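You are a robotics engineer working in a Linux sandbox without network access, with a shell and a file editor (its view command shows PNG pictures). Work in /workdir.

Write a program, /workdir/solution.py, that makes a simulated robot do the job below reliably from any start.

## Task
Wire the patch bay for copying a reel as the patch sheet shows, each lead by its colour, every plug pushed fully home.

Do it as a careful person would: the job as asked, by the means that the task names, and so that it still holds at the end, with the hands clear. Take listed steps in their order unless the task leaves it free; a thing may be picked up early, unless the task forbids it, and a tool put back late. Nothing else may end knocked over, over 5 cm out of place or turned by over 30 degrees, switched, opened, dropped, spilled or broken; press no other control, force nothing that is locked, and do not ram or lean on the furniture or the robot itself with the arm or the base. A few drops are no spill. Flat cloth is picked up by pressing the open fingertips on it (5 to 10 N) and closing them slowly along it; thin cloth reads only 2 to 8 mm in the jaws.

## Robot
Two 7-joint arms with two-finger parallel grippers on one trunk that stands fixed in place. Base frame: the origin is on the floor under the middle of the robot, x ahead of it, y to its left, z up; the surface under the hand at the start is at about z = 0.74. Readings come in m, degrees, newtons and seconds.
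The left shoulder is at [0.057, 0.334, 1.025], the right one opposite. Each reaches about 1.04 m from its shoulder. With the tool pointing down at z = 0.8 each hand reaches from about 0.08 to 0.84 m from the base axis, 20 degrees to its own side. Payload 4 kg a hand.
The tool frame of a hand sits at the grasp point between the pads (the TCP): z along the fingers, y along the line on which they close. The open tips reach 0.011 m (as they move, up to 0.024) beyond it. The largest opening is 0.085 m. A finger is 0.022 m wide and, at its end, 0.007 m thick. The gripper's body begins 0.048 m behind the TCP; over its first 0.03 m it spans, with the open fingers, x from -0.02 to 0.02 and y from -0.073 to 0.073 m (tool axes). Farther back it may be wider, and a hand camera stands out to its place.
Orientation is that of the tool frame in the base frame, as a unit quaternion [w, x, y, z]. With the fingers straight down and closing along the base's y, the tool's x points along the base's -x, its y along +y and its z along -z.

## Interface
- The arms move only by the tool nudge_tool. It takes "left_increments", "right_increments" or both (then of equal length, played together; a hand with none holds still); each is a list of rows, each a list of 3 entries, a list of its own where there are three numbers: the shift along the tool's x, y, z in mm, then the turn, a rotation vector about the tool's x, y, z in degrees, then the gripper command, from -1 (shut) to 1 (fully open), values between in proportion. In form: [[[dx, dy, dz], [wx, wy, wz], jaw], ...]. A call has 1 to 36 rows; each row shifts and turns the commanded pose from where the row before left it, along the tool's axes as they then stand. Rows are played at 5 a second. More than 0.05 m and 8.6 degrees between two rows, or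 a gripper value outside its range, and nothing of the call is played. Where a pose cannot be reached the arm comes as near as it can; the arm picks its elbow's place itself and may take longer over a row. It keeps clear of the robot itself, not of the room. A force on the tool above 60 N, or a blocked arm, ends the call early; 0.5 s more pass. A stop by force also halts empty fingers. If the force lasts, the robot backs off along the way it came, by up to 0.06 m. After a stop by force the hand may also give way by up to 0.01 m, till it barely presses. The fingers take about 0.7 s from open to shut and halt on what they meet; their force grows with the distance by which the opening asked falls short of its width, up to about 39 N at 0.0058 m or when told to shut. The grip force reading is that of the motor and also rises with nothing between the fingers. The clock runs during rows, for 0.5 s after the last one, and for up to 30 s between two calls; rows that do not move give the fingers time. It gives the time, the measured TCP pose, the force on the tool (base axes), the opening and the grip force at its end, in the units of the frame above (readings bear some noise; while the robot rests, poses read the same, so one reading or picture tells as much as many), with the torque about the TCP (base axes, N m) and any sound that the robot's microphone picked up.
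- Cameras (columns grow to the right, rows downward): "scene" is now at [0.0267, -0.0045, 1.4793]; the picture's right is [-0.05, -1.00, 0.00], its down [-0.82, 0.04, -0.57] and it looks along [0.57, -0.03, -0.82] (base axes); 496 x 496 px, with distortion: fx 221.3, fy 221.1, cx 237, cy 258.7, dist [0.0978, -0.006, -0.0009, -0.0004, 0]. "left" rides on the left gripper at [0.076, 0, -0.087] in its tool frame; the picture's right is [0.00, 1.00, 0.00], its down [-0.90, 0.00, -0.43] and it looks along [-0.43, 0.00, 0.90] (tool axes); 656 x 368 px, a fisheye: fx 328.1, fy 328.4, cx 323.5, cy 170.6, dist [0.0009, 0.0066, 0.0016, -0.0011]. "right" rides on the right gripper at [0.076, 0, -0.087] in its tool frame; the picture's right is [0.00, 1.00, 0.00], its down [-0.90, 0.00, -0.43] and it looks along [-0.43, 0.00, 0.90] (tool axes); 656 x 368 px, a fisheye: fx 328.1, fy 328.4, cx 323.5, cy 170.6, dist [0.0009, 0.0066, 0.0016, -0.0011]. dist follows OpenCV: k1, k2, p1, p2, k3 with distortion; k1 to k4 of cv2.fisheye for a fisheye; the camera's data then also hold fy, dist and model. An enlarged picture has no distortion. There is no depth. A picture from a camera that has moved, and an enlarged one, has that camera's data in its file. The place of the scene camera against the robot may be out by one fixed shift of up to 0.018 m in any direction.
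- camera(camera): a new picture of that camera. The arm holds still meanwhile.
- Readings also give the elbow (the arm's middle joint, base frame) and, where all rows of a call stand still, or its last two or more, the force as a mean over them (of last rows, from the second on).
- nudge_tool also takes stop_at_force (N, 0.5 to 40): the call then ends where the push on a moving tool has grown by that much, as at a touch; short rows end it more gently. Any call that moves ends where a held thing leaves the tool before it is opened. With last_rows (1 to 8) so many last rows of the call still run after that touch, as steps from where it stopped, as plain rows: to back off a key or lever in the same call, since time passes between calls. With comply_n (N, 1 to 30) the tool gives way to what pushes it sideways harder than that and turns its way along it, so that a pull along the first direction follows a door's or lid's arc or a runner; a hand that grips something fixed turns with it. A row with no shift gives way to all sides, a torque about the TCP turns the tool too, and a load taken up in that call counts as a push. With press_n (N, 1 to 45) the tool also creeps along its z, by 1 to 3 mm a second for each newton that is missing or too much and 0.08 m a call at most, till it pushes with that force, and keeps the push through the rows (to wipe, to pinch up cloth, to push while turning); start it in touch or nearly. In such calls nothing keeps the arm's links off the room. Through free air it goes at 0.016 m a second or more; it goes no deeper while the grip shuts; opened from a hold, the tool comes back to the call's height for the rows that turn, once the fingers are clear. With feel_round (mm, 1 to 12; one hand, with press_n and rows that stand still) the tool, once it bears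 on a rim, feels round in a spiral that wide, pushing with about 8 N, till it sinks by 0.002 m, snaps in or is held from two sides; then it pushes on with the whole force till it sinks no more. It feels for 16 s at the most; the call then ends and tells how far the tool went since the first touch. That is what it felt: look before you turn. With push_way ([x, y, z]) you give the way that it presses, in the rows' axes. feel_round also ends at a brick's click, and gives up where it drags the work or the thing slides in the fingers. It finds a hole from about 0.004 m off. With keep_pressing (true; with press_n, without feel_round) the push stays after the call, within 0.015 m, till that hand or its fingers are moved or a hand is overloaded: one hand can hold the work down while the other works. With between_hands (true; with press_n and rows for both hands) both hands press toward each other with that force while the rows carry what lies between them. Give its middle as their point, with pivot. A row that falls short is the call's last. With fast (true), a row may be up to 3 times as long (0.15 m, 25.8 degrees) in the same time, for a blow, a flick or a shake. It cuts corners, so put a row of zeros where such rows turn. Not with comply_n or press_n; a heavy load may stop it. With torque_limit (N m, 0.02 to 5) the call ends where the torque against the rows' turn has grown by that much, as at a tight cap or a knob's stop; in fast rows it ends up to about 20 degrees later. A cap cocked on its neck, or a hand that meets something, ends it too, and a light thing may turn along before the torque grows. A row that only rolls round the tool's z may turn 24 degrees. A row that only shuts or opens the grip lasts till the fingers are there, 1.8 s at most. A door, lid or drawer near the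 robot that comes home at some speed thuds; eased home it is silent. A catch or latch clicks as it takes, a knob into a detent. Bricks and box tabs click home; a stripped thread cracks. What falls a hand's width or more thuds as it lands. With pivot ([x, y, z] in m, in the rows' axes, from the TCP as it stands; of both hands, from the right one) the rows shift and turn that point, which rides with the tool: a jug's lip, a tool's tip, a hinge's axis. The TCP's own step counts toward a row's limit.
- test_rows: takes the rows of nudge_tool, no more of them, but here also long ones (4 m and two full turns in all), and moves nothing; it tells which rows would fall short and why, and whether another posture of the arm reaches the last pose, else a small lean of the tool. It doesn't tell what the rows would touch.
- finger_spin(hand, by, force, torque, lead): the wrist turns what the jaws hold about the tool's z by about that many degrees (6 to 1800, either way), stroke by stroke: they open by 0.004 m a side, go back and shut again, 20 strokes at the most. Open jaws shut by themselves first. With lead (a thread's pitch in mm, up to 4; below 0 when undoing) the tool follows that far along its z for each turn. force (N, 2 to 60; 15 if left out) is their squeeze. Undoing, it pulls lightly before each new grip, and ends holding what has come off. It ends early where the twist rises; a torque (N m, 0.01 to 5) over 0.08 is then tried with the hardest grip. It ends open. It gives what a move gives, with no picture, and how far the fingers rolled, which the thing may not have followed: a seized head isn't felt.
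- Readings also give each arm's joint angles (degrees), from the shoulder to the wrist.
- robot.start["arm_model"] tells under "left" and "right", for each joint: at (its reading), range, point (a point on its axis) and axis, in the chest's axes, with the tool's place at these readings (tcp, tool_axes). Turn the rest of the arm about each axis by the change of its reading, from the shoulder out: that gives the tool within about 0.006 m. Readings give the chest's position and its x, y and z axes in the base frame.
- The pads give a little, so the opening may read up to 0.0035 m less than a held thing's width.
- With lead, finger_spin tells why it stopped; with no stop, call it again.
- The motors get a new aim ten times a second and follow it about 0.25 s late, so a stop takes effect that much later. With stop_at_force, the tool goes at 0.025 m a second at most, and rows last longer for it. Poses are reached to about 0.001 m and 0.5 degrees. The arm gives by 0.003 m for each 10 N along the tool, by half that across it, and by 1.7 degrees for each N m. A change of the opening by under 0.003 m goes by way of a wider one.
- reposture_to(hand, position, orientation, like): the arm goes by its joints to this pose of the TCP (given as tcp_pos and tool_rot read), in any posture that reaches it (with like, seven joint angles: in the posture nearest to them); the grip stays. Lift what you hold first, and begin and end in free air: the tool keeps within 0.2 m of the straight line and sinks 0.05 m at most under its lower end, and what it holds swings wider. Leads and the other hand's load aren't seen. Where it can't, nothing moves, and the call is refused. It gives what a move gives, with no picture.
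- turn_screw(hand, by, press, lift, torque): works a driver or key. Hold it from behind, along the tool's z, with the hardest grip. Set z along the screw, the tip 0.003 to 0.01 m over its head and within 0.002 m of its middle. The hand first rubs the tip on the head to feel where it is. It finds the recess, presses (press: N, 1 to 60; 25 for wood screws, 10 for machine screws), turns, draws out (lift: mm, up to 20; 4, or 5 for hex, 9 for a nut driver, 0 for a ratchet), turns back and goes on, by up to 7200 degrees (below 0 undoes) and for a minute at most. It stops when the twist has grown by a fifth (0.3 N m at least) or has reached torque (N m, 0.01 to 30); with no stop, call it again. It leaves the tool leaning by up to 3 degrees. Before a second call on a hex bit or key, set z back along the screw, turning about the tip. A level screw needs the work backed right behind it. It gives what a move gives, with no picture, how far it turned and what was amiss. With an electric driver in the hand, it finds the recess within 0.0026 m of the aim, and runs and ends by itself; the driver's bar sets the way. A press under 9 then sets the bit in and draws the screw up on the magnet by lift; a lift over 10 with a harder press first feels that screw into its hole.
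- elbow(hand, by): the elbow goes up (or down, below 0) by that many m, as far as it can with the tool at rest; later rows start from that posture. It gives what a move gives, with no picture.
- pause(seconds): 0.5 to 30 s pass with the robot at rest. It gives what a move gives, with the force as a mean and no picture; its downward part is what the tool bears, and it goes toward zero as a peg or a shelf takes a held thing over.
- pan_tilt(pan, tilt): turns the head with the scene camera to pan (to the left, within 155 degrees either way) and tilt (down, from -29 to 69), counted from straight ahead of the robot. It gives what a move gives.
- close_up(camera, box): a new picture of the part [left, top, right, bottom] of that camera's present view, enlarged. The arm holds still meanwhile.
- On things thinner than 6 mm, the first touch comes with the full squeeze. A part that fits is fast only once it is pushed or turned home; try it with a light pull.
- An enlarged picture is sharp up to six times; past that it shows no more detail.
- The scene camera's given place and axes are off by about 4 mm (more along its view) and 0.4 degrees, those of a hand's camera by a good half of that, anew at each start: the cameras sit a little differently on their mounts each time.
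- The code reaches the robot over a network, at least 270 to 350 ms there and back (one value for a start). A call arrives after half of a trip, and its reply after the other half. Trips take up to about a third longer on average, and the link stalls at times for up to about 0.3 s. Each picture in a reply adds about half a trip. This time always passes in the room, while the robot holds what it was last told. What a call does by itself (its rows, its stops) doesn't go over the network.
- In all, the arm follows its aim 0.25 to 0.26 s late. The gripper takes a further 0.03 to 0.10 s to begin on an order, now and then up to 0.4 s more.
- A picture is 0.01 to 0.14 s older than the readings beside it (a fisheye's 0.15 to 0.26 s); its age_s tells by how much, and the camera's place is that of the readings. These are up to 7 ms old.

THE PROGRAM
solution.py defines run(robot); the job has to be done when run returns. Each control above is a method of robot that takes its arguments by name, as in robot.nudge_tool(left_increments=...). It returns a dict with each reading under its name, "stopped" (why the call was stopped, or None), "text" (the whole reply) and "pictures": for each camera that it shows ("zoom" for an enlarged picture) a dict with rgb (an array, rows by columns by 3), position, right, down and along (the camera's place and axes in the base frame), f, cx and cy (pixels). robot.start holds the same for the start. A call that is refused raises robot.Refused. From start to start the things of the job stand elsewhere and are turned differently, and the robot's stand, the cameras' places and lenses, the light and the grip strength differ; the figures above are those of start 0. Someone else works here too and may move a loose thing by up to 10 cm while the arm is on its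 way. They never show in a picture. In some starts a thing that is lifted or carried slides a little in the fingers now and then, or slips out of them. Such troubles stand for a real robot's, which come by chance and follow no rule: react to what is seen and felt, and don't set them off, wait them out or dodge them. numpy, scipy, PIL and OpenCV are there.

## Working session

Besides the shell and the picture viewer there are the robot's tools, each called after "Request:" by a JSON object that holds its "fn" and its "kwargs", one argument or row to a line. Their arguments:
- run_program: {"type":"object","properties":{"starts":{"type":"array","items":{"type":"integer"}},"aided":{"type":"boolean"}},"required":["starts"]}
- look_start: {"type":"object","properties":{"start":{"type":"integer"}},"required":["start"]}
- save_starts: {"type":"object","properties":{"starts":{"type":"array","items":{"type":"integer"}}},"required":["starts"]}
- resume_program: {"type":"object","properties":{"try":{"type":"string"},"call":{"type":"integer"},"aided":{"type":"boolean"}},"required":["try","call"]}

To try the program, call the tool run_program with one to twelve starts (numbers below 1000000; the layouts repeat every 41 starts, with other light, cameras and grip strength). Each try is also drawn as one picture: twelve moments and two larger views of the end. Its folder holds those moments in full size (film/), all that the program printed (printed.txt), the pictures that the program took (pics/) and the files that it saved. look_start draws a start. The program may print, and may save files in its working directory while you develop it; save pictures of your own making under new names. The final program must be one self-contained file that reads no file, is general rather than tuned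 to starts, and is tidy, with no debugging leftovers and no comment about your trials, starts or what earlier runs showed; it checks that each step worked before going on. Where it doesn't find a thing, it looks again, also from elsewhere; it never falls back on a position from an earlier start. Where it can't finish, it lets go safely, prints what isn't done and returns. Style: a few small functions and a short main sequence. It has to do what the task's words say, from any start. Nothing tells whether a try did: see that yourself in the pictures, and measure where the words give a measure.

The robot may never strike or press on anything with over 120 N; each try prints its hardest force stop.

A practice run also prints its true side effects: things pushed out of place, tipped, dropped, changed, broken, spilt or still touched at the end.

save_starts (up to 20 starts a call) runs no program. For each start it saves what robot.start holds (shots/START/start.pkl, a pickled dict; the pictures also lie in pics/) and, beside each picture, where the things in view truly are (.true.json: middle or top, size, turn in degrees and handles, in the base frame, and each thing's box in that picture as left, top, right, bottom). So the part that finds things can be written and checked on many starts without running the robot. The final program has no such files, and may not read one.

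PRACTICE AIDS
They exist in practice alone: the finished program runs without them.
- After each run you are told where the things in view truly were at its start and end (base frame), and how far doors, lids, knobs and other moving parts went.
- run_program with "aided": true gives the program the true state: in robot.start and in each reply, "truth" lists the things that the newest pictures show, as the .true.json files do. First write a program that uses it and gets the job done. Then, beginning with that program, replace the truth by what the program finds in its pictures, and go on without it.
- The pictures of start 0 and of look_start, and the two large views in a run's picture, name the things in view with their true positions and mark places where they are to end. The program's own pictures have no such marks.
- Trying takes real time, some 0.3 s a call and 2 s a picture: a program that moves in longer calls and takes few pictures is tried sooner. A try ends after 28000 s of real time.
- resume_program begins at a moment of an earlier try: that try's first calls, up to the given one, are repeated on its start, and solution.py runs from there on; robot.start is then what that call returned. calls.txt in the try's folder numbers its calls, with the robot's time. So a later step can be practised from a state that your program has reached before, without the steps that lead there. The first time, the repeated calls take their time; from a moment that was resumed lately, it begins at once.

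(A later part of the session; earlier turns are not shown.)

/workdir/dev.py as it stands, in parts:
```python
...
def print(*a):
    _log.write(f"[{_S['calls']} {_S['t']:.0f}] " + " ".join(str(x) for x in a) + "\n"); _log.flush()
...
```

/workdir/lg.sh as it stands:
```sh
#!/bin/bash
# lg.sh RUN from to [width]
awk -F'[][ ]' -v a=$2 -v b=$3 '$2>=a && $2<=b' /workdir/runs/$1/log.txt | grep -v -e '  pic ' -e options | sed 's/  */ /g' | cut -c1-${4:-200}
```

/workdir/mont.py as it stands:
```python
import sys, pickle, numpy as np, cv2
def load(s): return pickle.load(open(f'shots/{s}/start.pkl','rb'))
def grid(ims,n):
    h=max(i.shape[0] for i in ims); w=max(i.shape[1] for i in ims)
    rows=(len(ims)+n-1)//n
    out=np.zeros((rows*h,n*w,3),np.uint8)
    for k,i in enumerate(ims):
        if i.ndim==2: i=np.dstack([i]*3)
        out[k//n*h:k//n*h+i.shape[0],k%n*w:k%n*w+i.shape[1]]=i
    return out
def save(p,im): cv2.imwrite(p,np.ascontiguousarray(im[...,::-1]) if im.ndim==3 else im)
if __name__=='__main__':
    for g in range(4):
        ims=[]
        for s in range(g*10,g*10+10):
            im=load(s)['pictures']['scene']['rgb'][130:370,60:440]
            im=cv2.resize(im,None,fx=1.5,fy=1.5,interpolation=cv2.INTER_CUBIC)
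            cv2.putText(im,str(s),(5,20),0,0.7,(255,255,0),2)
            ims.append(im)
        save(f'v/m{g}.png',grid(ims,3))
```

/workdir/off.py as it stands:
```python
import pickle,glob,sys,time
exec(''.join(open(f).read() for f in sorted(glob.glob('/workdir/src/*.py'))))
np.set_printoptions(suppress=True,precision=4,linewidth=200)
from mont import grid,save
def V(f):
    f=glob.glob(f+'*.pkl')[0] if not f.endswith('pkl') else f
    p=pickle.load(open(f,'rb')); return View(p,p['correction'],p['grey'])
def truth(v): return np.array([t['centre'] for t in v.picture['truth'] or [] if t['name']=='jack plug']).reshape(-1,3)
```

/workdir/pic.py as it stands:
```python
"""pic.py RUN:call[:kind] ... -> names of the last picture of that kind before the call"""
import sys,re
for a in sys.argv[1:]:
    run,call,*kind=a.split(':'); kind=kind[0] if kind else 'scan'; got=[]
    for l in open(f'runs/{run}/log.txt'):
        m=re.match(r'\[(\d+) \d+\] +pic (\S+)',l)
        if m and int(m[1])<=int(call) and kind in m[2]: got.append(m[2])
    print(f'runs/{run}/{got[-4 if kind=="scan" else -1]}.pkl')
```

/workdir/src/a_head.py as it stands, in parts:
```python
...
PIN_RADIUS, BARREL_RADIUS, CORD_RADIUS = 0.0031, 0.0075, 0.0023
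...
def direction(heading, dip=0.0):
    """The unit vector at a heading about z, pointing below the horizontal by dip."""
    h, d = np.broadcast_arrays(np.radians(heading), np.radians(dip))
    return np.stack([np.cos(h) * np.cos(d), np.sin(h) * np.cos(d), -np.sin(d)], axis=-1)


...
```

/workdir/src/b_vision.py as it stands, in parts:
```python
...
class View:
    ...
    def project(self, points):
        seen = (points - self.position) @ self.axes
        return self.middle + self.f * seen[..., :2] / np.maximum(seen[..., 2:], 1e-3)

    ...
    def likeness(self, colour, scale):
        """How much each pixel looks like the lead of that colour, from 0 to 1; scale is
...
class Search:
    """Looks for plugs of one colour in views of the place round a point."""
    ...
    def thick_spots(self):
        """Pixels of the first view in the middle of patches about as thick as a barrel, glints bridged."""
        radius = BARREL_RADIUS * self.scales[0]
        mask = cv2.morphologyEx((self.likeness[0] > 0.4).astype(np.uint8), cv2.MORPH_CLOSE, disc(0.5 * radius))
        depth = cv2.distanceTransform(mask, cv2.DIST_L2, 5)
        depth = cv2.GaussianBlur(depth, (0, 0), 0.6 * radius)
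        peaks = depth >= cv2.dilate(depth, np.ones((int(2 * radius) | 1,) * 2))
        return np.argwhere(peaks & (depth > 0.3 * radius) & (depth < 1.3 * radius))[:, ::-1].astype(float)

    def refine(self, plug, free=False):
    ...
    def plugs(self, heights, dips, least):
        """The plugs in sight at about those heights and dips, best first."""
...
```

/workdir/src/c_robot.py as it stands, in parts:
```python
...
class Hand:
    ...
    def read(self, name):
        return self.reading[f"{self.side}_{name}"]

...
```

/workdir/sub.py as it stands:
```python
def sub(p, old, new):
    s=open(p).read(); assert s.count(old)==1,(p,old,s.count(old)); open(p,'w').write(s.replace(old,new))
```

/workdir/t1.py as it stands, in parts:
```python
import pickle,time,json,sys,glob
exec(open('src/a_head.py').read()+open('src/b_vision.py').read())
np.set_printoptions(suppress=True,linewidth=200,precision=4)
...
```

```bash
cd /workdir && ls runs/030_start46 | grep -v pkl; sed -n '355,372p' runs/030_start46/calls.txt | cut -c1-420; ./lg.sh 030_start46 400 2000 150 | grep -v -e '> scan' -e 'Trying' -e '! advance' | head -70
```

```text
calls.txt
film
film.png
log.txt
pics
printed.txt
solution.py
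355 767.1 s nudge_tool
356 768.2 s nudge_tool
357 769.2 s nudge_tool
358 770.2 s nudge_tool
359 771.3 s nudge_tool
360 772.5 s nudge_tool
361 777.6 s nudge_tool
362 779.1 s nudge_tool
363 780.1 s nudge_tool
364 781.2 s nudge_tool
365 784.4 s nudge_tool
366 785.9 s nudge_tool
367 787.5 s nudge_tool
368 788.9 s nudge_tool
369 790.7 s nudge_tool
370 792.2 s nudge_tool
371 798.9 s nudge_tool
372 800.9 s nudge_tool
[405 877] > advance [green]
[405 877] > inspect [[ 0.556 -0.2345 0.7475], 0]
[409 885] < inspect {green: [P([ 0.5568 -0.2343 0.7475] h2 d-0 s0.98 e[0, 0, 0])]} cpu 1.6
[409 885] > inspect [[ 0.8158 -0.1258 0.7475], 0]
[413 891] < inspect {yellow: [P([ 0.8373 -0.1306 0.8036] h-33 d46 s0.73 e[108, -22, -6])], green: [P([ 0.7346 -0.1117 0.8081] h-86 d87 s0.80 e[0, 0, -
[414 891] > take [right, G(P([ 0.5568 -0.2343 0.7475] h2 d-0 s0.98 e[0, 0, 0]) open 0.022 tilt 80 along 0.0 bank 0), green]
[420 907] grip right 0.0 0.0148 39.1 ([ 0.5519 -0.2358 0.7659] h2 d80) [-0.2, 0.8, 0.5] [0.3361, -0.2911, 1.3381] [ 9 42 -4 106 12 22 -21]
[420 907] > put_down [right, green]
[425 931] grip right 0.026 0.0262 0.1 ([ 0.5324 -0.1623 0.7697] h80 d90) [0.8, -0.5, -1.3] [0.3706, -0.3047, 1.3107] [ 6 48 -23 94 25 43 40]
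[432 946] > advance [green]
[432 946] > inspect [[ 0.5489 -0.1741 0.7475], 1]
[436 956] < inspect {green: [P([ 0.5498 -0.174 0.7475] h4 d-0 s0.98 e[1, 1, 0])]} cpu 1.8
[436 956] > inspect [[ 0.8143 -0.1253 0.7475], 1]
[440 963] < inspect {yellow: [P([ 0.8374 -0.1307 0.8036] h-33 d46 s0.72 e[108, -22, -6])], green: [P([ 0.7364 -0.1113 0.8067] h-81 d88 s0.78 e[1, 0, -
[441 963] > take [right, G(P([ 0.5498 -0.174 0.7475] h4 d-0 s0.98 e[1, 1, 0]) open 0.022 tilt 80 along 0.0 bank 0), green]
[448 978] grip right 0.0 0.0148 39.3 ([ 0.5437 -0.1739 0.7658] h4 d80) [-0.8, 0.1, 1.3] [0.3328, -0.249, 1.3339] [ 18 43 -3 104 12 24 -26]
[448 978] > put_down [right, green]
[453 1002] grip right 0.026 0.0264 0.4 ([ 0.5312 -0.1012 0.7721] h80 d90) [0.9, 0.9, 0.2] [0.3712, -0.2651, 1.3001] [ 13 50 -22 89 23 46 36]
[460 1016] > advance [green]
[460 1016] > inspect [[ 0.5451 -0.1424 0.7475], 1]
[464 1025] < inspect {green: [P([ 0.5451 -0.1422 0.7475] h12 d-0 s0.98 e[0, 1, 0])]} cpu 1.6
[464 1025] > inspect [[ 0.813 -0.1252 0.7475], 1]
[468 1032] < inspect {blue: [P([ 0.8491 -0.1313 0.8187] h-30 d44 s0.74 e[120, -23, 9])], yellow: [P([ 0.8389 -0.1304 0.8019] h-36 d45 s0.72 e[109, -22
[469 1032] > take [right, G(P([ 0.5451 -0.1422 0.7475] h12 d-0 s0.98 e[0, 1, 0]) open 0.022 tilt 80 along 0.0 bank 0), green]
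[475 1048] grip right 0.0 0.0149 39.0 ([ 0.5395 -0.1436 0.766 ] h11 d80) [1.2, 0.3, 2.2] [0.3341, -0.2449, 1.3298] [ 18 43 -6 103 14 25 -23]
[475 1048] > put_down [right, green]
[480 1072] grip right 0.026 0.0265 0.0 ([ 0.5308 -0.0712 0.7703] h80 d90) [0.3, -0.4, 0.0] [0.3746, -0.2468, 1.2892] [ 16 51 -23 86 24 48 33]
[487 1087] > advance [green]
[487 1087] > inspect [[ 0.5466 -0.0895 0.7475], 1]
[491 1095] < inspect {green: [P([ 0.5453 -0.0895 0.7475] h35 d-0 s0.83 e[1, 0, -3])]} cpu 1.2
[491 1095] > inspect [[ 0.816 -0.1257 0.7475], 1]
[495 1101] < inspect {blue: [P([ 0.8483 -0.1307 0.8192] h-30 d43 s0.74 e[119, -22, 10])], green: [P([ 0.7349 -0.1113 0.8068] h-89 d87 s0.80 e[0, 0, -5
[496 1101] > take [right, G(P([ 0.5453 -0.0895 0.7475] h35 d-0 s0.83 e[1, 0, -3]) open 0.022 tilt 80 along 0.0 bank 0), green]
[503 1114] grip right 0.0 0.0147 38.0 ([ 0.5402 -0.0935 0.769 ] h35 d80) [-0.2, -0.1, -0.7] [0.3433, -0.2538, 1.3206] [ 16 46 -14 99 18 28 -5]
[503 1114] > put_down [right, green]
[508 1139] grip right 0.026 0.0263 0.0 ([0.5321 0.03 0.767 ] h79 d90) [0.6, 0.2, 0.4] [0.3827, -0.1831, 1.2518] [ 25 58 -24 72 25 56 26]
[515 1155] > advance [white]
[515 1155] > inspect [[0.7587 0.262 0.7475], 0]
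[519 1163] < inspect {white: [P([0.7554 0.2612 0.7475] h-98 d-0 s0.98 e[-1, -1, 1]), P([0.7989 0.2548 0.7475] h-98 d-0 s0.98 e[0, -1, 1])]} cpu 0.9
[520 1163] > take [left, G(P([0.7554 0.2612 0.7475] h-98 d-0 s0.98 e[-1, -1, 1]) open 0.022 tilt 80 along 0.0 bank 0), white]
[527 1177] grip left 0.0 0.015 38.3 ([0.7567 0.2672 0.7659] h-98 d80) [0.2, 0.4, 1.2] [0.462, 0.3894, 1.1313] [ -7 76 -37 32 26 78 89]
[527 1177] > put_down [left, white]
[532 1205] grip left 0.026 0.0266 0.1 ([0.5317 0.1958 0.7702] h-80 d90) [-0.7, 0.3, 0.4] [0.3696, 0.3396, 1.3075] [ -1 48 -27 97 30 42 39]
[539 1218] > advance [white]
[539 1218] > inspect [[0.5345 0.1945 0.7475], 0]
[543 1226] < inspect {white: [P([0.5323 0.1931 0.7475] h-85 d-0 s0.98 e[-1, -1, 1])]} cpu 0.9
[543 1226] > inspect [[0.7082 0.2875 0.7475], 0]
[547 1232] < inspect {white: [P([0.7061 0.2866 0.7475] h-31 d-0 s0.93 e[0, 0, 0])]} cpu 0.9
[548 1232] > take [left, G(P([0.5323 0.1931 0.7475] h-85 d-0 s0.98 e[-1, -1, 1]) open 0.022 tilt 30 along 0.0 bank 0), white]
[555 1246] grip left 0.0 0.0149 38.5 ([0.5324 0.2075 0.7617] h-86 d30) [0.7, -0.2, 0.1] [0.3185, 0.6563, 1.0791] [-51 83 -58 97 3 36 106]
[555 1246] > plug_in [left, T(7 h175), white]
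[560 1274] > insert [left, T(7 h175)]
[564 1281] peck (0.0, 0.007, 0.0) -1.8 [-0.6, -0.2, 0.4]
[565 1281] rings [0. 0.1 0. ]
[570 1288] peck (0.0, 0.0, 0.0) -10.9 [1.4, 0.9, 3.2]
[572 1292] push 40.5 [-2.8, 1.9, 11.1] 
[573 1293] push 34.2 [-1.7, -0.3, 9.3] 
[574 1294] EXTRA nudge_tool {'heard': 'snap'} None
[574 1294] push 30.7 [-1.6, 1.1, 10.4] snap
[575 1295] push 30.6 [-2.8, 1.8, 15.8] snap
[576 1296] push 30.5 [-4.9, 2.1, 20.5] snap
[577 1297] home 30.5 snap
[578 1299] grip left 0.026 0.0266 0.0 ([0.6608 0.0305 0.8205] h175 d121) [0.3, -0.3, 0.4] [0.3781, 0.2496, 1.2885] [ 15 52 -31 88 75 37 96]
[585 1314] > advance [white]
[585 1314] > inspect [[0.6006 0.209 0.7475], 0]
[589 1322] < inspect {white: [P([0.5974 0.2078 0.7475] h104 d-0 s0.96 e[-2, 0, 0])]} cpu 1.0
[592 1329] > take [right, G(P([0.5974 0.2078 0.7475] h104 d-0 s0.96 e[-2, 0, 0]) open 0.022 tilt -68 along 0.0 bank 0), white]
[599 1346] grip right 0.0 0.0146 38.9 ([0.5998 0.1991 0.7665] h-75 d112) [0.1, -0.2, -0.1] [0.3976, -0.1013, 1.1384] [ 35 74 -7 32 -15 67 -107]
[599 1346] > plug_in [right, T(5 h258), white]
[602 1364] elbow [0.3756, -0.5941, 1.1101] [0.3906, -0.5446, 1.1753] [-0.3 -0.1 1.1] [-32 70 -38 59 -36 66 111]
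```

```bash
cd /workdir && ./br.sh 030_start59 | cut -c1-2500; grep -n -e 'inspect' runs/030_start59/log.txt | grep -v pic | sed -n '1,200p' | cut -c1-170 | grep -v '< inspect {}' | tail -70 | head -40
```

```text
030_start59
@46 t83 blue | @51take r h85 s0.98 t30 | to 2 h185 | put_down | p8 @102 t222 !! the pin does not find its socket
@108 t228 yellow | @113take r h-55 s0.98 t80 | put_down | @126 t290 !! moved | @137take l h-97 s0.99 t80 a-0.031 | put_down | @150 t359 !! moved
@156 t366 blue | @167take l h-44 s0.98 t30 | to 2 h175 | put_down | p8 @218 t524 !! the pin does not find its socket | @235take l h-76 s0.97 t30 | to 2 h175 | p4 home 30.0 snap | @284take r h101 s0.96 t-78 | to 8 h185 | p5 home 18.7  | p0 home 18.7  | sweep | p2 home 18.5  | sweep | p2 home 24.1 snap
@397 t891 yellow | @401 t900 !! no yellow plug can be found that a hand can grip | search | @511 t1108 !! no yellow plug can be found that a hand can grip
@517 t1116 red | @522take l h-105 s0.98 t30 | to 0 h175 | put_down | p8 @576 t1259 !! the pin does not find its socket | @593take r h-66 s0.99 t80 | put_down | @606 t1335 !! moved | @623take l h-36 s0.98 t30 | to 0 h175 | p3 home 30.5 snap | @669take l h128 d15 s0.97 t-78 | to 10 h175 | p3 home 20.5 snap
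@712 t1554 green | @717take r h92 s0.98 t30 | to 4 h185 | p2 home 31.2 snap | @756take r h-93 s0.99 t-78 | to 6 h185 | p4 home 18.6 snap
@797 t1732 white | @802take l h-104 s0.98 t80 | put_down | @815 t1792 !! moved | @830take l h-84 s0.98 t30 | to 7 h175 | p2 home 30.1 snap | @870take r h80 s0.96 t-78 | to 5 h258 | @878 t1937 REACH right hand : row 5 (row 5: joint 1, 6 at its end (1 is at the shoulder); short by 0.022 m and  | @878 t1937 SHORT right ([ 0.5812 -0.2717 0.9187] h78 d26) for ([ 0.6309 -0.2868 0.9163] h438 d12) [-175 -63 -12 | put_down | @884 t1976 !! the right hand did not get where it was sent | @895take r h180 s0.90 t-78 | to 5 h258 | p2 home 22.3 snap
@930 t2067 yellow | search | @1034 t2282 !! no yellow plug can be found that a hand can grip | search | @1144 t2496 !! no yellow plug can be found that a hand can grip | @1150 t2503 Not plugged in: yellow
414:[612 1349] > inspect [[ 0.4217 -0.1417  0.7475], 0]
417:[616 1358] < inspect {red: [P([ 0.4212 -0.1415  0.7475] h-36 d-0 s0.98 e[0, 0, 0])]} cpu 1.2
418:[616 1358] > inspect [[0.4872 0.1553 0.7475], 0]
421:[622 1369] < inspect {red: [P([0.4855 0.1543 0.7475] h91 d-0 s0.98 e[0, 0, 0])]} cpu 1.1
450:[664 1462] > inspect [[0.4875 0.099  0.7475], 0]
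453:[668 1471] < inspect {red: [P([0.4796 0.0973 0.7555] h128 d15 s0.97 e[-1, 0, -2])]} cpu 1.3
483:[712 1554] > inspect [[ 0.6074 -0.3593  0.7475], 0]
486:[716 1562] < inspect {green: [P([ 0.5643 -0.3587  0.7475] h92 d-0 s0.98 e[0, 0, 1]), P([ 0.6081 -0.3566  0.7475] h93 d-0 s0.98 e[0, 0, 1])]} cpu 1.1
510:[751 1641] > inspect [[ 0.5212 -0.3524  0.7475], 0]
513:[755 1649] < inspect {green: [P([ 0.5217 -0.3522  0.7475] h-93 d-0 s0.99 e[0, 0, 0])]} cpu 1.0
539:[797 1732] > inspect [[0.69   0.1899 0.7475], 0]
542:[801 1740] < inspect {white: [P([0.688  0.1912 0.7475] h-104 d-0 s0.98 e[0, 0, 1]), P([0.6452 0.202  0.7475] h-104 d-0 s0.98 e[0, 0, 1])]} cpu 1.2
557:[821 1798] > inspect [[0.4354 0.2044 0.7475], 0]
560:[825 1806] < inspect {white: [P([0.4335 0.2028 0.7475] h-84 d-0 s0.98 e[0, -1, 1])]} cpu 1.2
561:[825 1806] > inspect [[0.5879 0.2655 0.7475], 0]
564:[829 1812] < inspect {white: [P([0.5855 0.2656 0.7475] h-44 d-0 s0.98 e[0, -1, 0])]} cpu 1.0
588:[863 1891] > inspect [[0.4648 0.1278 0.7475], 0]
591:[867 1900] < inspect {white: [P([0.4608 0.1267 0.7475] h80 d-0 s0.96 e[-1, 1, -1])]} cpu 1.5
611:[890 1982] > inspect [[ 0.4383 -0.1895  0.7475], 0]
614:[894 1990] < inspect {white: [P([ 0.4335 -0.1891  0.7475] h180 d-0 s0.90 e[1, 0, 0])]} cpu 1.7
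642:[930 2067] > inspect [[0.436 0.209 0.74 ]]
646:[934 2076] > inspect [[0.556  0.2087 0.74  ]]
650:[938 2084] > inspect [[0.676  0.2084 0.74  ]]
654:[942 2091] > inspect [[0.4357 0.089  0.74  ]]
658:[946 2097] > inspect [[0.5557 0.0887 0.74  ]]
662:[950 2103] > inspect [[0.6757 0.0884 0.74  ]]
666:[954 2109] > inspect [[0.4363 0.329  0.74  ]]
670:[958 2120] > inspect [[0.5563 0.3287 0.74  ]]
674:[962 2125] > inspect [[0.6763 0.3284 0.74  ]]
678:[966 2132] > inspect [[ 0.4354 -0.031   0.74  ]]
682:[972 2145] > inspect [[ 0.5554 -0.0313  0.74  ]]
686:[976 2151] > inspect [[ 0.6754 -0.0316  0.74  ]]
690:[980 2159] > inspect [[ 0.4344 -0.391   0.74  ]]
694:[984 2167] > inspect [[ 0.5544 -0.3913  0.74  ]]
698:[988 2174] > inspect [[ 0.6744 -0.3916  0.74  ]]
702:[992 2181] > inspect [[ 0.4347 -0.271   0.74  ]]
706:[996 2186] > inspect [[ 0.5547 -0.2713  0.74  ]]
710:[1000 2194] > inspect [[ 0.6747 -0.2716  0.74  ]]
714:[1004 2201] > inspect [[ 0.4341 -0.511   0.74  ]]
718:[1008 2208] > inspect [[ 0.5541 -0.5113  0.74  ]]
```

```bash
cd /workdir && sed -n '642,660p' runs/030_start59/log.txt | cut -c1-120; ./lg.sh 030_start59 46 102 170
```

```text
[930 2067] > inspect [[0.436 0.209 0.74 ]]
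[932 2074]   pic 214_inspect_l
[934 2076]   pic 215_inspect_l
[934 2076] < inspect {} cpu 1.2
[934 2076] > inspect [[0.556  0.2087 0.74  ]]
[936 2081]   pic 216_inspect_l
[938 2084]   pic 217_inspect_l
[938 2084] < inspect {} cpu 1.5
[938 2084] > inspect [[0.676  0.2084 0.74  ]]
[940 2088]   pic 218_inspect_l
[942 2091]   pic 219_inspect_l
[942 2091] < inspect {} cpu 1.4
[942 2091] > inspect [[0.4357 0.089  0.74  ]]
[944 2095]   pic 220_inspect_l
[946 2097]   pic 221_inspect_l
[946 2097] < inspect {} cpu 1.7
[946 2097] > inspect [[0.5557 0.0887 0.74  ]]
[948 2101]   pic 222_inspect_l
[950 2103]   pic 223_inspect_l
[46 83] > advance [blue]
[46 83] > inspect [[ 0.4016 -0.2404 0.7475], 0]
[50 92] < inspect {blue: [P([ 0.402 -0.24 0.7475] h85 d-0 s0.98 e[0, 0, 1]), P([ 0.446 -0.2439 0.7475] h84 d-0 s0.98 e[1, 0, 1])]} cpu 1.6
[51 92] > take [right, G(P([ 0.402 -0.24 0.7475] h85 d-0 s0.98 e[0, 0, 1]) open 0.022 tilt 30 along 0.0 bank 0), blue]
[58 106] grip right 0.0 0.0148 20.5 ([ 0.401 -0.2559 0.7617] h85 d30) [0.3, -0.1, -0.9] [0.2174, -0.7104, 1.1084] [-67 79 -51 117 1 30 117]
[58 106] > plug_in [right, T(2 h185), blue]
[63 136] > insert [right, T(2 h185)]
[67 143] peck (0.0, 0.007, 0.0) -1.5 [0.1, -0.9, 1.2]
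[68 143] rings [ 0.2 -0.1 0. ]
[71 148] peck (0.0, 0.0, 0.0) -0.3 [-0.9, -0.4, -0.3]
[76 155] peck (-0.0018, 0.0, 0.0) -0.9 [-0.1, 0.3, 0.7]
[81 162] peck (0.0018, 0.0, 0.0) -1.6 [-0.1, -0.3, 1.8]
[84 166] peck (-0.0036, 0.0, 0.0) -2.2 [0.8, -0.1, -0.1]
[87 171] peck (-0.0054, 0.0, 0.0) -3.4 [0.7, -0.1, 0.6]
[91 177] peck (-0.0072, 0.0, 0.0) -4.8 [0.6, -0.1, 0.1]
[96 185] peck (0.0036, 0.0, 0.0) -6.3 [-1.0, 0.3, 0.6]
[96 185] ! insert the pin does not find its socket
[96 185] ! plug_in the pin does not find its socket
[96 185] > put_down [right, blue]
[101 215] grip right 0.026 0.026 0.0 ([ 0.4509 -0.1074 0.7683] h100 d40) [0.5, 0.4, 0.5] [0.383, -0.5532, 1.1746] [-33 70 -51 107 -2 28 106]
[102 222] ! advance the pin does not find its socket
[102 222] Trying again: the pin does not find its socket
[102 222] > scan []
```

```bash
cd /workdir && cat t18.py gp.py; ./lg.sh 030_start59 108 156 190
```

```text
# regression of inspect + scan detection: old (dir arg) against truth
import pickle,glob,sys,re
exec(''.join(open(f).read() for f in sorted(glob.glob(sys.argv[1]+'/*.py'))))
np.set_printoptions(suppress=True,precision=4,linewidth=200)
def V(f):
    p=pickle.load(open(f,'rb')); return View(p,p['correction'],p['grey'])
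def truth(v): return np.array([t['centre'] for t in v.picture['truth'] or [] if t['name']=='jack plug']).reshape(-1,3)
class J: level=0.7475
hit=miss=false=0
for run in sorted(glob.glob('runs/029_*')):
    log=open(run+'/log.txt').read()
    m=re.search(r'cal Place\(\[([^]]*)\] (\S+)\)',log); bay=Place(*map(float,m[1].split()),float(m[2]))
    grey={s:table_grey(V(glob.glob(f'{run}/{n}*')[0]),bay) for s,n in (('l','002'),('r','008'))} if 'table_grey' in globals() else None
    fs=sorted(glob.glob(run+'/*_inspect_*.pkl'))
    for a,b in zip(fs[::2],fs[1::2]):
        vs=[V(a),V(b)]; point=vs[0].picture['point']; T=truth(vs[1]); found=[]
        if grey:
            for v in vs: v.grey=grey[a[-5]]
        for c in HUES:
            s=Search(vs,c,point)
            found+=[(c,p) for p in (s.refine(Job.rested(J,p)) for p in s.plugs(0.7475+np.arange(0,0.11,0.004),[-25,0,25,50,75],0.55)) if p.score>0.65]
        for t in T:
            if np.linalg.norm((t-point)[:2])<0.05 and t[2]<0.79:
                if any(np.linalg.norm(p.centre+0.009*p.axis-t)<0.006 for c,p in found): hit+=1
                else: miss+=1; print('miss',a,t,point)
        for c,p in found:
            if np.linalg.norm(T-p.centre-0.009*p.axis,axis=1).min()>0.008: false+=1; print('false',a,c,p.centre,round(p.score,2),round(p.dip))
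print(sys.argv[1],hit,miss,false)
import sys, cv2, numpy as np, pickle
from mont import grid, save
out,n,sc=sys.argv[1],int(sys.argv[2]),float(sys.argv[3])
ims=[]
for f in sys.argv[4:]:
    im=pickle.load(open(f,'rb'))['rgb'] if f.endswith('pkl') else cv2.imread(f)[...,::-1]
    k=sc/im.shape[1]
    im=cv2.resize(np.ascontiguousarray(im),None,fx=k,fy=k,interpolation=cv2.INTER_AREA if k<1 else cv2.INTER_CUBIC)
    cv2.putText(im,f.split('/')[-1][:-4],(3,14),0,0.45,(255,255,0),1); ims.append(im)
save(out,grid(ims,n))
[108 228] > advance [yellow]
[108 228] > inspect [[ 0.424 -0.001 0.7475], 0]
[112 237] < inspect {yellow: [P([ 0.4232 -0.0013 0.7475] h-55 d-0 s0.98 e[0, -1, 1]), P([0.4589 0.0241 0.7475] h-55 d-0 s0.95 e[0, 0, 1])]} cpu 1.9
[113 237] > take [right, G(P([ 0.4232 -0.0013 0.7475] h-55 d-0 s0.98 e[0, -1, 1]) open 0.022 tilt 80 along 0.0 bank 0), yellow]
[120 255] grip right 0.0 0.0149 20.9 ([0.4198 0.0037 0.7657] h-55 d80) [-0.2, 0.5, 1.0] [0.2201, -0.0662, 1.312] [ 60 47 17 95 -4 41 -100]
[120 255] > put_down [right, yellow]
[125 282] grip right 0.026 0.0256 0.0 ([0.4488 0.1015 0.7717] h-100 d90) [-0.6, -1.6, 2.4] [0.2348, -0.0386, 1.2702] [ 60 54 22 77 -23 53 -132]
[126 290] ! advance the yellow plug had to be moved first
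[126 290] Trying again: the yellow plug had to be moved first
[126 290] > scan []
[132 305] > advance [yellow]
[132 305] > inspect [[0.4489 0.1002 0.7475], 0]
[136 315] < inspect {yellow: [P([0.4756 0.1013 0.7475] h-104 d-0 s0.99 e[0, -1, 1]), P([0.448 0.099 0.7475] h-97 d-0 s0.99 e[0, -1, 0])]} cpu 1.2
[137 315] > take [left, G(P([0.448 0.099 0.7475] h-97 d-0 s0.99 e[0, -1, 0]) open 0.02 tilt 80 along -0.031 bank 0), yellow]
[144 329] grip left 0.0 0.0079 20.9 ([0.4509 0.1365 0.7657] h-97 d80) [-0.2, 0.8, 0.1] [0.3593, 0.3518, 1.3227] [ -3 45 -32 111 27 29 52]
[144 329] > put_down [left, yellow]
[149 351] grip left 0.026 0.0261 0.1 ([0.483 0.0943 0.7828] h-81 d90) [0.4, 0.5, 0.3] [0.3562, 0.2684, 1.3189] [ 13 46 -26 97 28 43 28]
[150 359] ! advance the yellow plug had to be moved first
[150 359] Trying again: the yellow plug had to be moved first
[150 359] > scan []
[156 366] > advance [blue]
[156 366] > inspect [[ 0.4659 -0.2382 0.7475], 0]
```

```bash
cd /workdir && for r in runs/02[6-9]_* runs/030_*; do f=$(grep -m1 -E 'grip (left|right) 0.0 0.01' $r/log.txt | awk '{print $7}'); echo -n "$(basename $r):$f:$(grep -c '! insert the pin' $r/log.txt) "; done; echo; python pic.py 030_start59:70:insert 030_start59:200:insert 030_start59:550:insert 030_start59:260:insert; python gp.py v/a.png 2 640 runs/030_start59/220_inspect_l.pkl runs/030_start59/221_inspect_l.pkl $(python pic.py 030_start59:70:insert 030_start59:200:insert 030_start59:550:insert 030_start59:260:insert)
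```

```text
026_start1:36.9:0 026_start10:34.6:0 026_start12:29.0:1 026_start14:26.2:0 026_start19:35.5:0 026_start25:37.9:0 026_start4:23.1:0 026_start8:29.9:1 027_start12::0 028_start12::0 029_start17:36.6:2 029_start22:28.9:0 029_start28:39.4:0 029_start31:39.9:0 029_start33:31.8:0 029_start34:43.2:0 029_start35:43.7:0 029_start37:24.6:0 029_start38:41.6:0 029_start39:34.0:0 029_start6:30.6:0 029_start9:41.2:0 030_start39:34.4:0 030_start43:37.2:0 030_start44:39.9:0 030_start46:38.6:1 030_start47:43.0:0 030_start48:23.7:0 030_start52:36.6:0 030_start54:33.0:0 030_start56:22.3:0 030_start57:27.9:0 030_start59:20.5:3 030_start72:37.9:0 
runs/030_start59/022_insert_r.pkl
runs/030_start59/046_insert_l.pkl
runs/030_start59/134_insert_l.pkl
runs/030_start59/056_insert_l.pkl
```

View /workdir/v/a.png

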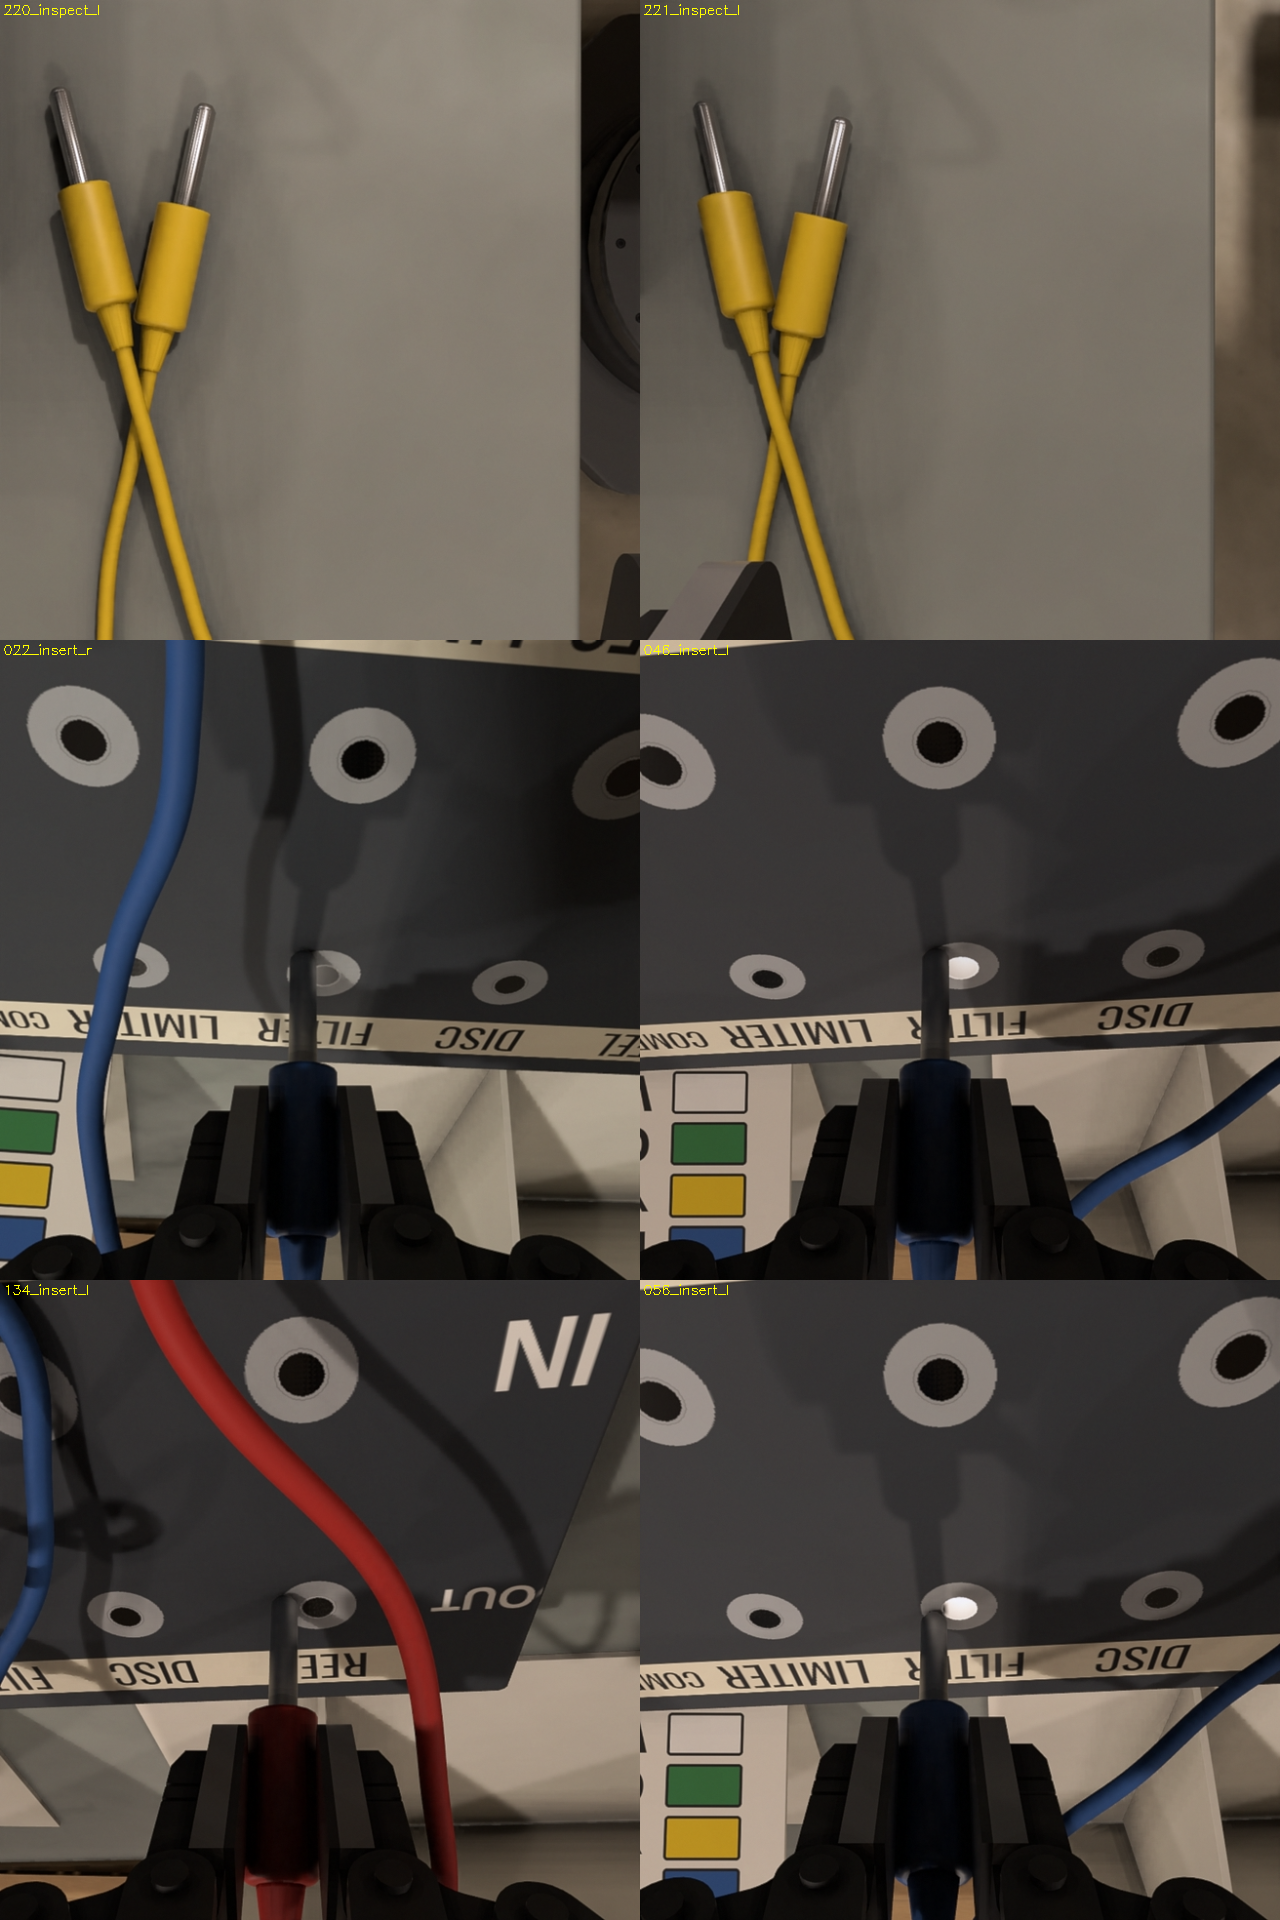

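```bash
cd /workdir && cat > t19.py <<'E'
from off import *
vs=[V('runs/030_start59/220'),V('runs/030_start59/221')]; point=vs[0].picture['point']
s=Search(vs,'yellow',point); print(s.thick_spots(), BARREL_RADIUS*s.scales[0])
for p in s.plugs(0.7475+np.arange(0,0.11,0.004),[-25,0,25,50,75],0.2): print(p)
T=truth(vs[1]); print(T[4:6])
ims=[]
for n in ('022','046','134','056'):
    v=V('runs/030_start59/'+n); im=v.picture['rgb'][270:640,220:400].astype(float); im=np.clip(255*(im/160)**0.6,0,255).astype(np.uint8)
    ims.append(cv2.resize(im,None,fx=2.2,fy=2.2,interpolation=cv2.INTER_CUBIC))
save('v/a.png',grid(ims,4))
E
python t19.py
```

```text
[[145. 315.]] 26.650283247596317
[[0.5   0.058 0.748]
 [0.476 0.064 0.748]]
```

View /workdir/v/a.png

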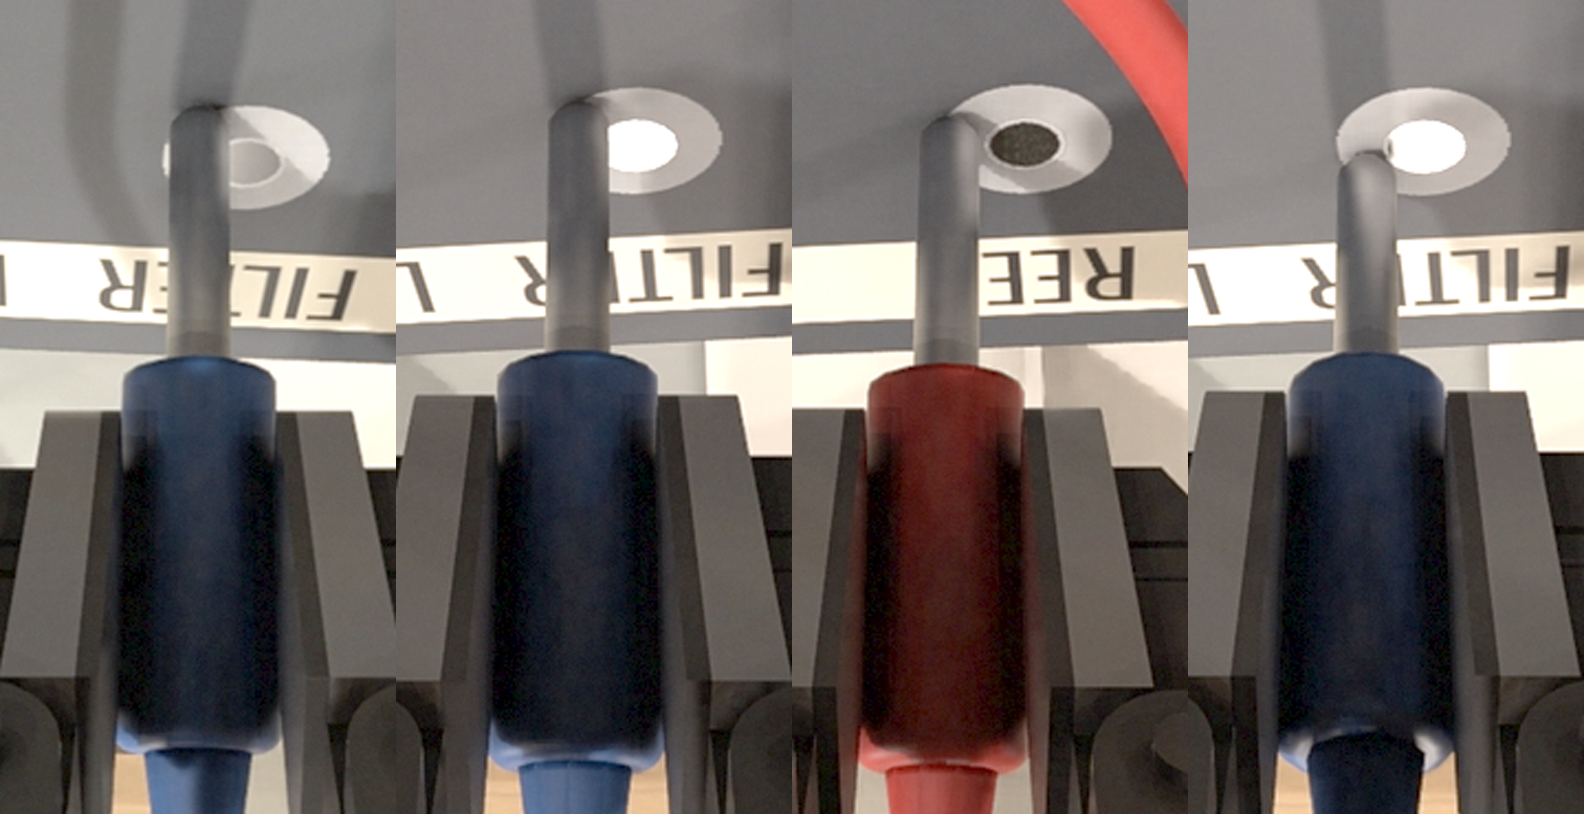

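```bash
cd /workdir && rm -rf old30 && cp -r src old30 && python - <<'E'
from sub import sub
sub('src/b_vision.py','''        """Pixels of the first view in the middle of patches about as thick as a barrel, glints bridged."""''',
'''        """Pixels of the first view about a barrel's radius deep in patches no wider than two barrels."""''')
sub('src/b_vision.py','''        depth = cv2.distanceTransform(mask, cv2.DIST_L2, 5)
        depth = cv2.GaussianBlur(depth, (0, 0), 0.6 * radius)
        peaks = depth >= cv2.dilate(depth, np.ones((int(2 * radius) | 1,) * 2))
        return np.argwhere(peaks & (depth > 0.3 * radius) & (depth < 1.3 * radius))[:, ::-1].astype(float)
''','''        depth = cv2.GaussianBlur(cv2.distanceTransform(mask, cv2.DIST_L2, 5) / radius, (0, 0), 0.6 * radius)
        fit = np.minimum(depth, 1.6 - depth) * (cv2.dilate(depth, np.ones((int(4 * radius),) * 2)) < 2)
        while fit.max() > 0.3:
            pixel = cv2.minMaxLoc(fit)[3]
            cv2.circle(fit, pixel, int(1.8 * radius), 0, cv2.FILLED)
            yield np.array(pixel)
''')
E
cat > t19.py <<'E'
from off import *
vs=[V('runs/030_start59/220'),V('runs/030_start59/221')]; point=vs[0].picture['point']
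s=Search(vs,'yellow',point); print(list(s.thick_spots()), BARREL_RADIUS*s.scales[0])
for p in s.plugs(0.7475+np.arange(0,0.11,0.004),[-25,0,25,50,75],0.2): print(p)
T=truth(vs[1]); print(T[4:6])
# synthetic parallel pair
import re
log=open('runs/030_start59/log.txt').read()
for a,c,ctr,h in (('runs/030_start59/018','blue',None,85),):
  fs=sorted(glob.glob('runs/030_start59/*_inspect_*.pkl'))[:2]
  vs=[V(f) for f in fs]; point=vs[0].picture['point']
  for gap,al in ((0.015,0),(0.015,0.006),(0.016,0.015),(0.018,0.003)):
    s=Search(vs,c,point); sh=gap*direction(h+90)+al*direction(h)
    for i,v in enumerate(vs):
        d=v.project(point+sh)-v.project(point); L=s.likeness[i]
        s.likeness[i]=np.maximum(L,cv2.warpAffine(L,np.float32([[1,0,d[0]],[0,1,d[1]]]),L.shape[::-1]))
    t=time.time(); print(gap,al,len(list(s.thick_spots())),[(np.round(p.centre,3).tolist(),round(p.heading),round(p.score,2)) for p in s.plugs(0.7475+np.arange(0,0.11,0.004),[-25,0,25,50,75],0.4)],round(time.time()-t,1))
E
python t19.py
```

```text
[array([151, 343]), array([116, 301]), array([169, 291]), array([101, 256]), array([180, 245]), array([ 91, 210]), array([141, 389])] 26.650283247596317
Plug(centre=array([0.4995, 0.0648, 0.7476]), axis=array([ 0.2247, -0.9696, -0.0972]), score=0.8772737821753809)
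Plug(centre=array([0.4778, 0.0713, 0.7468]), axis=array([-0.1943, -0.9807,  0.0201]), score=0.8634201964142176)
Plug(centre=array([0.4897, 0.1058, 0.7373]), axis=array([ 0.2274,  0.1841, -0.9562]), score=0.47372027685643414)
Plug(centre=array([0.486 , 0.097 , 0.7548]), axis=array([ 0.4399,  0.802 , -0.4041]), score=0.45472520624158863)
Plug(centre=array([0.4913, 0.0864, 0.7485]), axis=array([-0.428 ,  0.9011, -0.0688]), score=0.45195029228236827)
[[0.5   0.058 0.748]
 [0.476 0.064 0.748]]
0.015 0 10 [([0.447, -0.244, 0.743], 83, 0.72), ([0.386, -0.238, 0.742], 86, 0.7), ([0.403, -0.24, 0.744], 83, 0.7), ([0.431, -0.243, 0.749], 85, 0.68), ([0.433, -0.246, 0.785], 83, 0.54), ([0.405, -0.248, 0.846], 96, 0.51), ([0.411, -0.24, 0.804], 82, 0.43)] 1.5
0.015 0.006 9 [([0.447, -0.244, 0.744], 83, 0.76), ([0.387, -0.232, 0.748], 85, 0.76), ([0.403, -0.24, 0.744], 83, 0.75), ([0.431, -0.236, 0.749], 85, 0.75), ([0.406, -0.245, 0.847], 96, 0.57), ([0.431, -0.24, 0.786], 86, 0.53)] 1.5
0.016 0.015 10 [([0.403, -0.24, 0.747], 83, 0.89), ([0.447, -0.244, 0.748], 83, 0.89), ([0.387, -0.223, 0.746], 85, 0.87), ([0.431, -0.228, 0.749], 85, 0.85), ([0.404, -0.239, 0.851], 85, 0.56), ([0.431, -0.238, 0.801], 85, 0.47)] 1.5
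0.018 0.003 11 [([0.402, -0.24, 0.748], 84, 0.97), ([0.384, -0.235, 0.747], 85, 0.97), ([0.446, -0.244, 0.749], 84, 0.96), ([0.428, -0.239, 0.746], 85, 0.94), ([0.428, -0.239, 0.802], 87, 0.55), ([0.447, -0.265, 0.748], -81, 0.55), ([0.384, -0.252, 0.753], -85, 0.45), ([0.436, -0.243, 0.778], 67, 0.44)] 1.6
```

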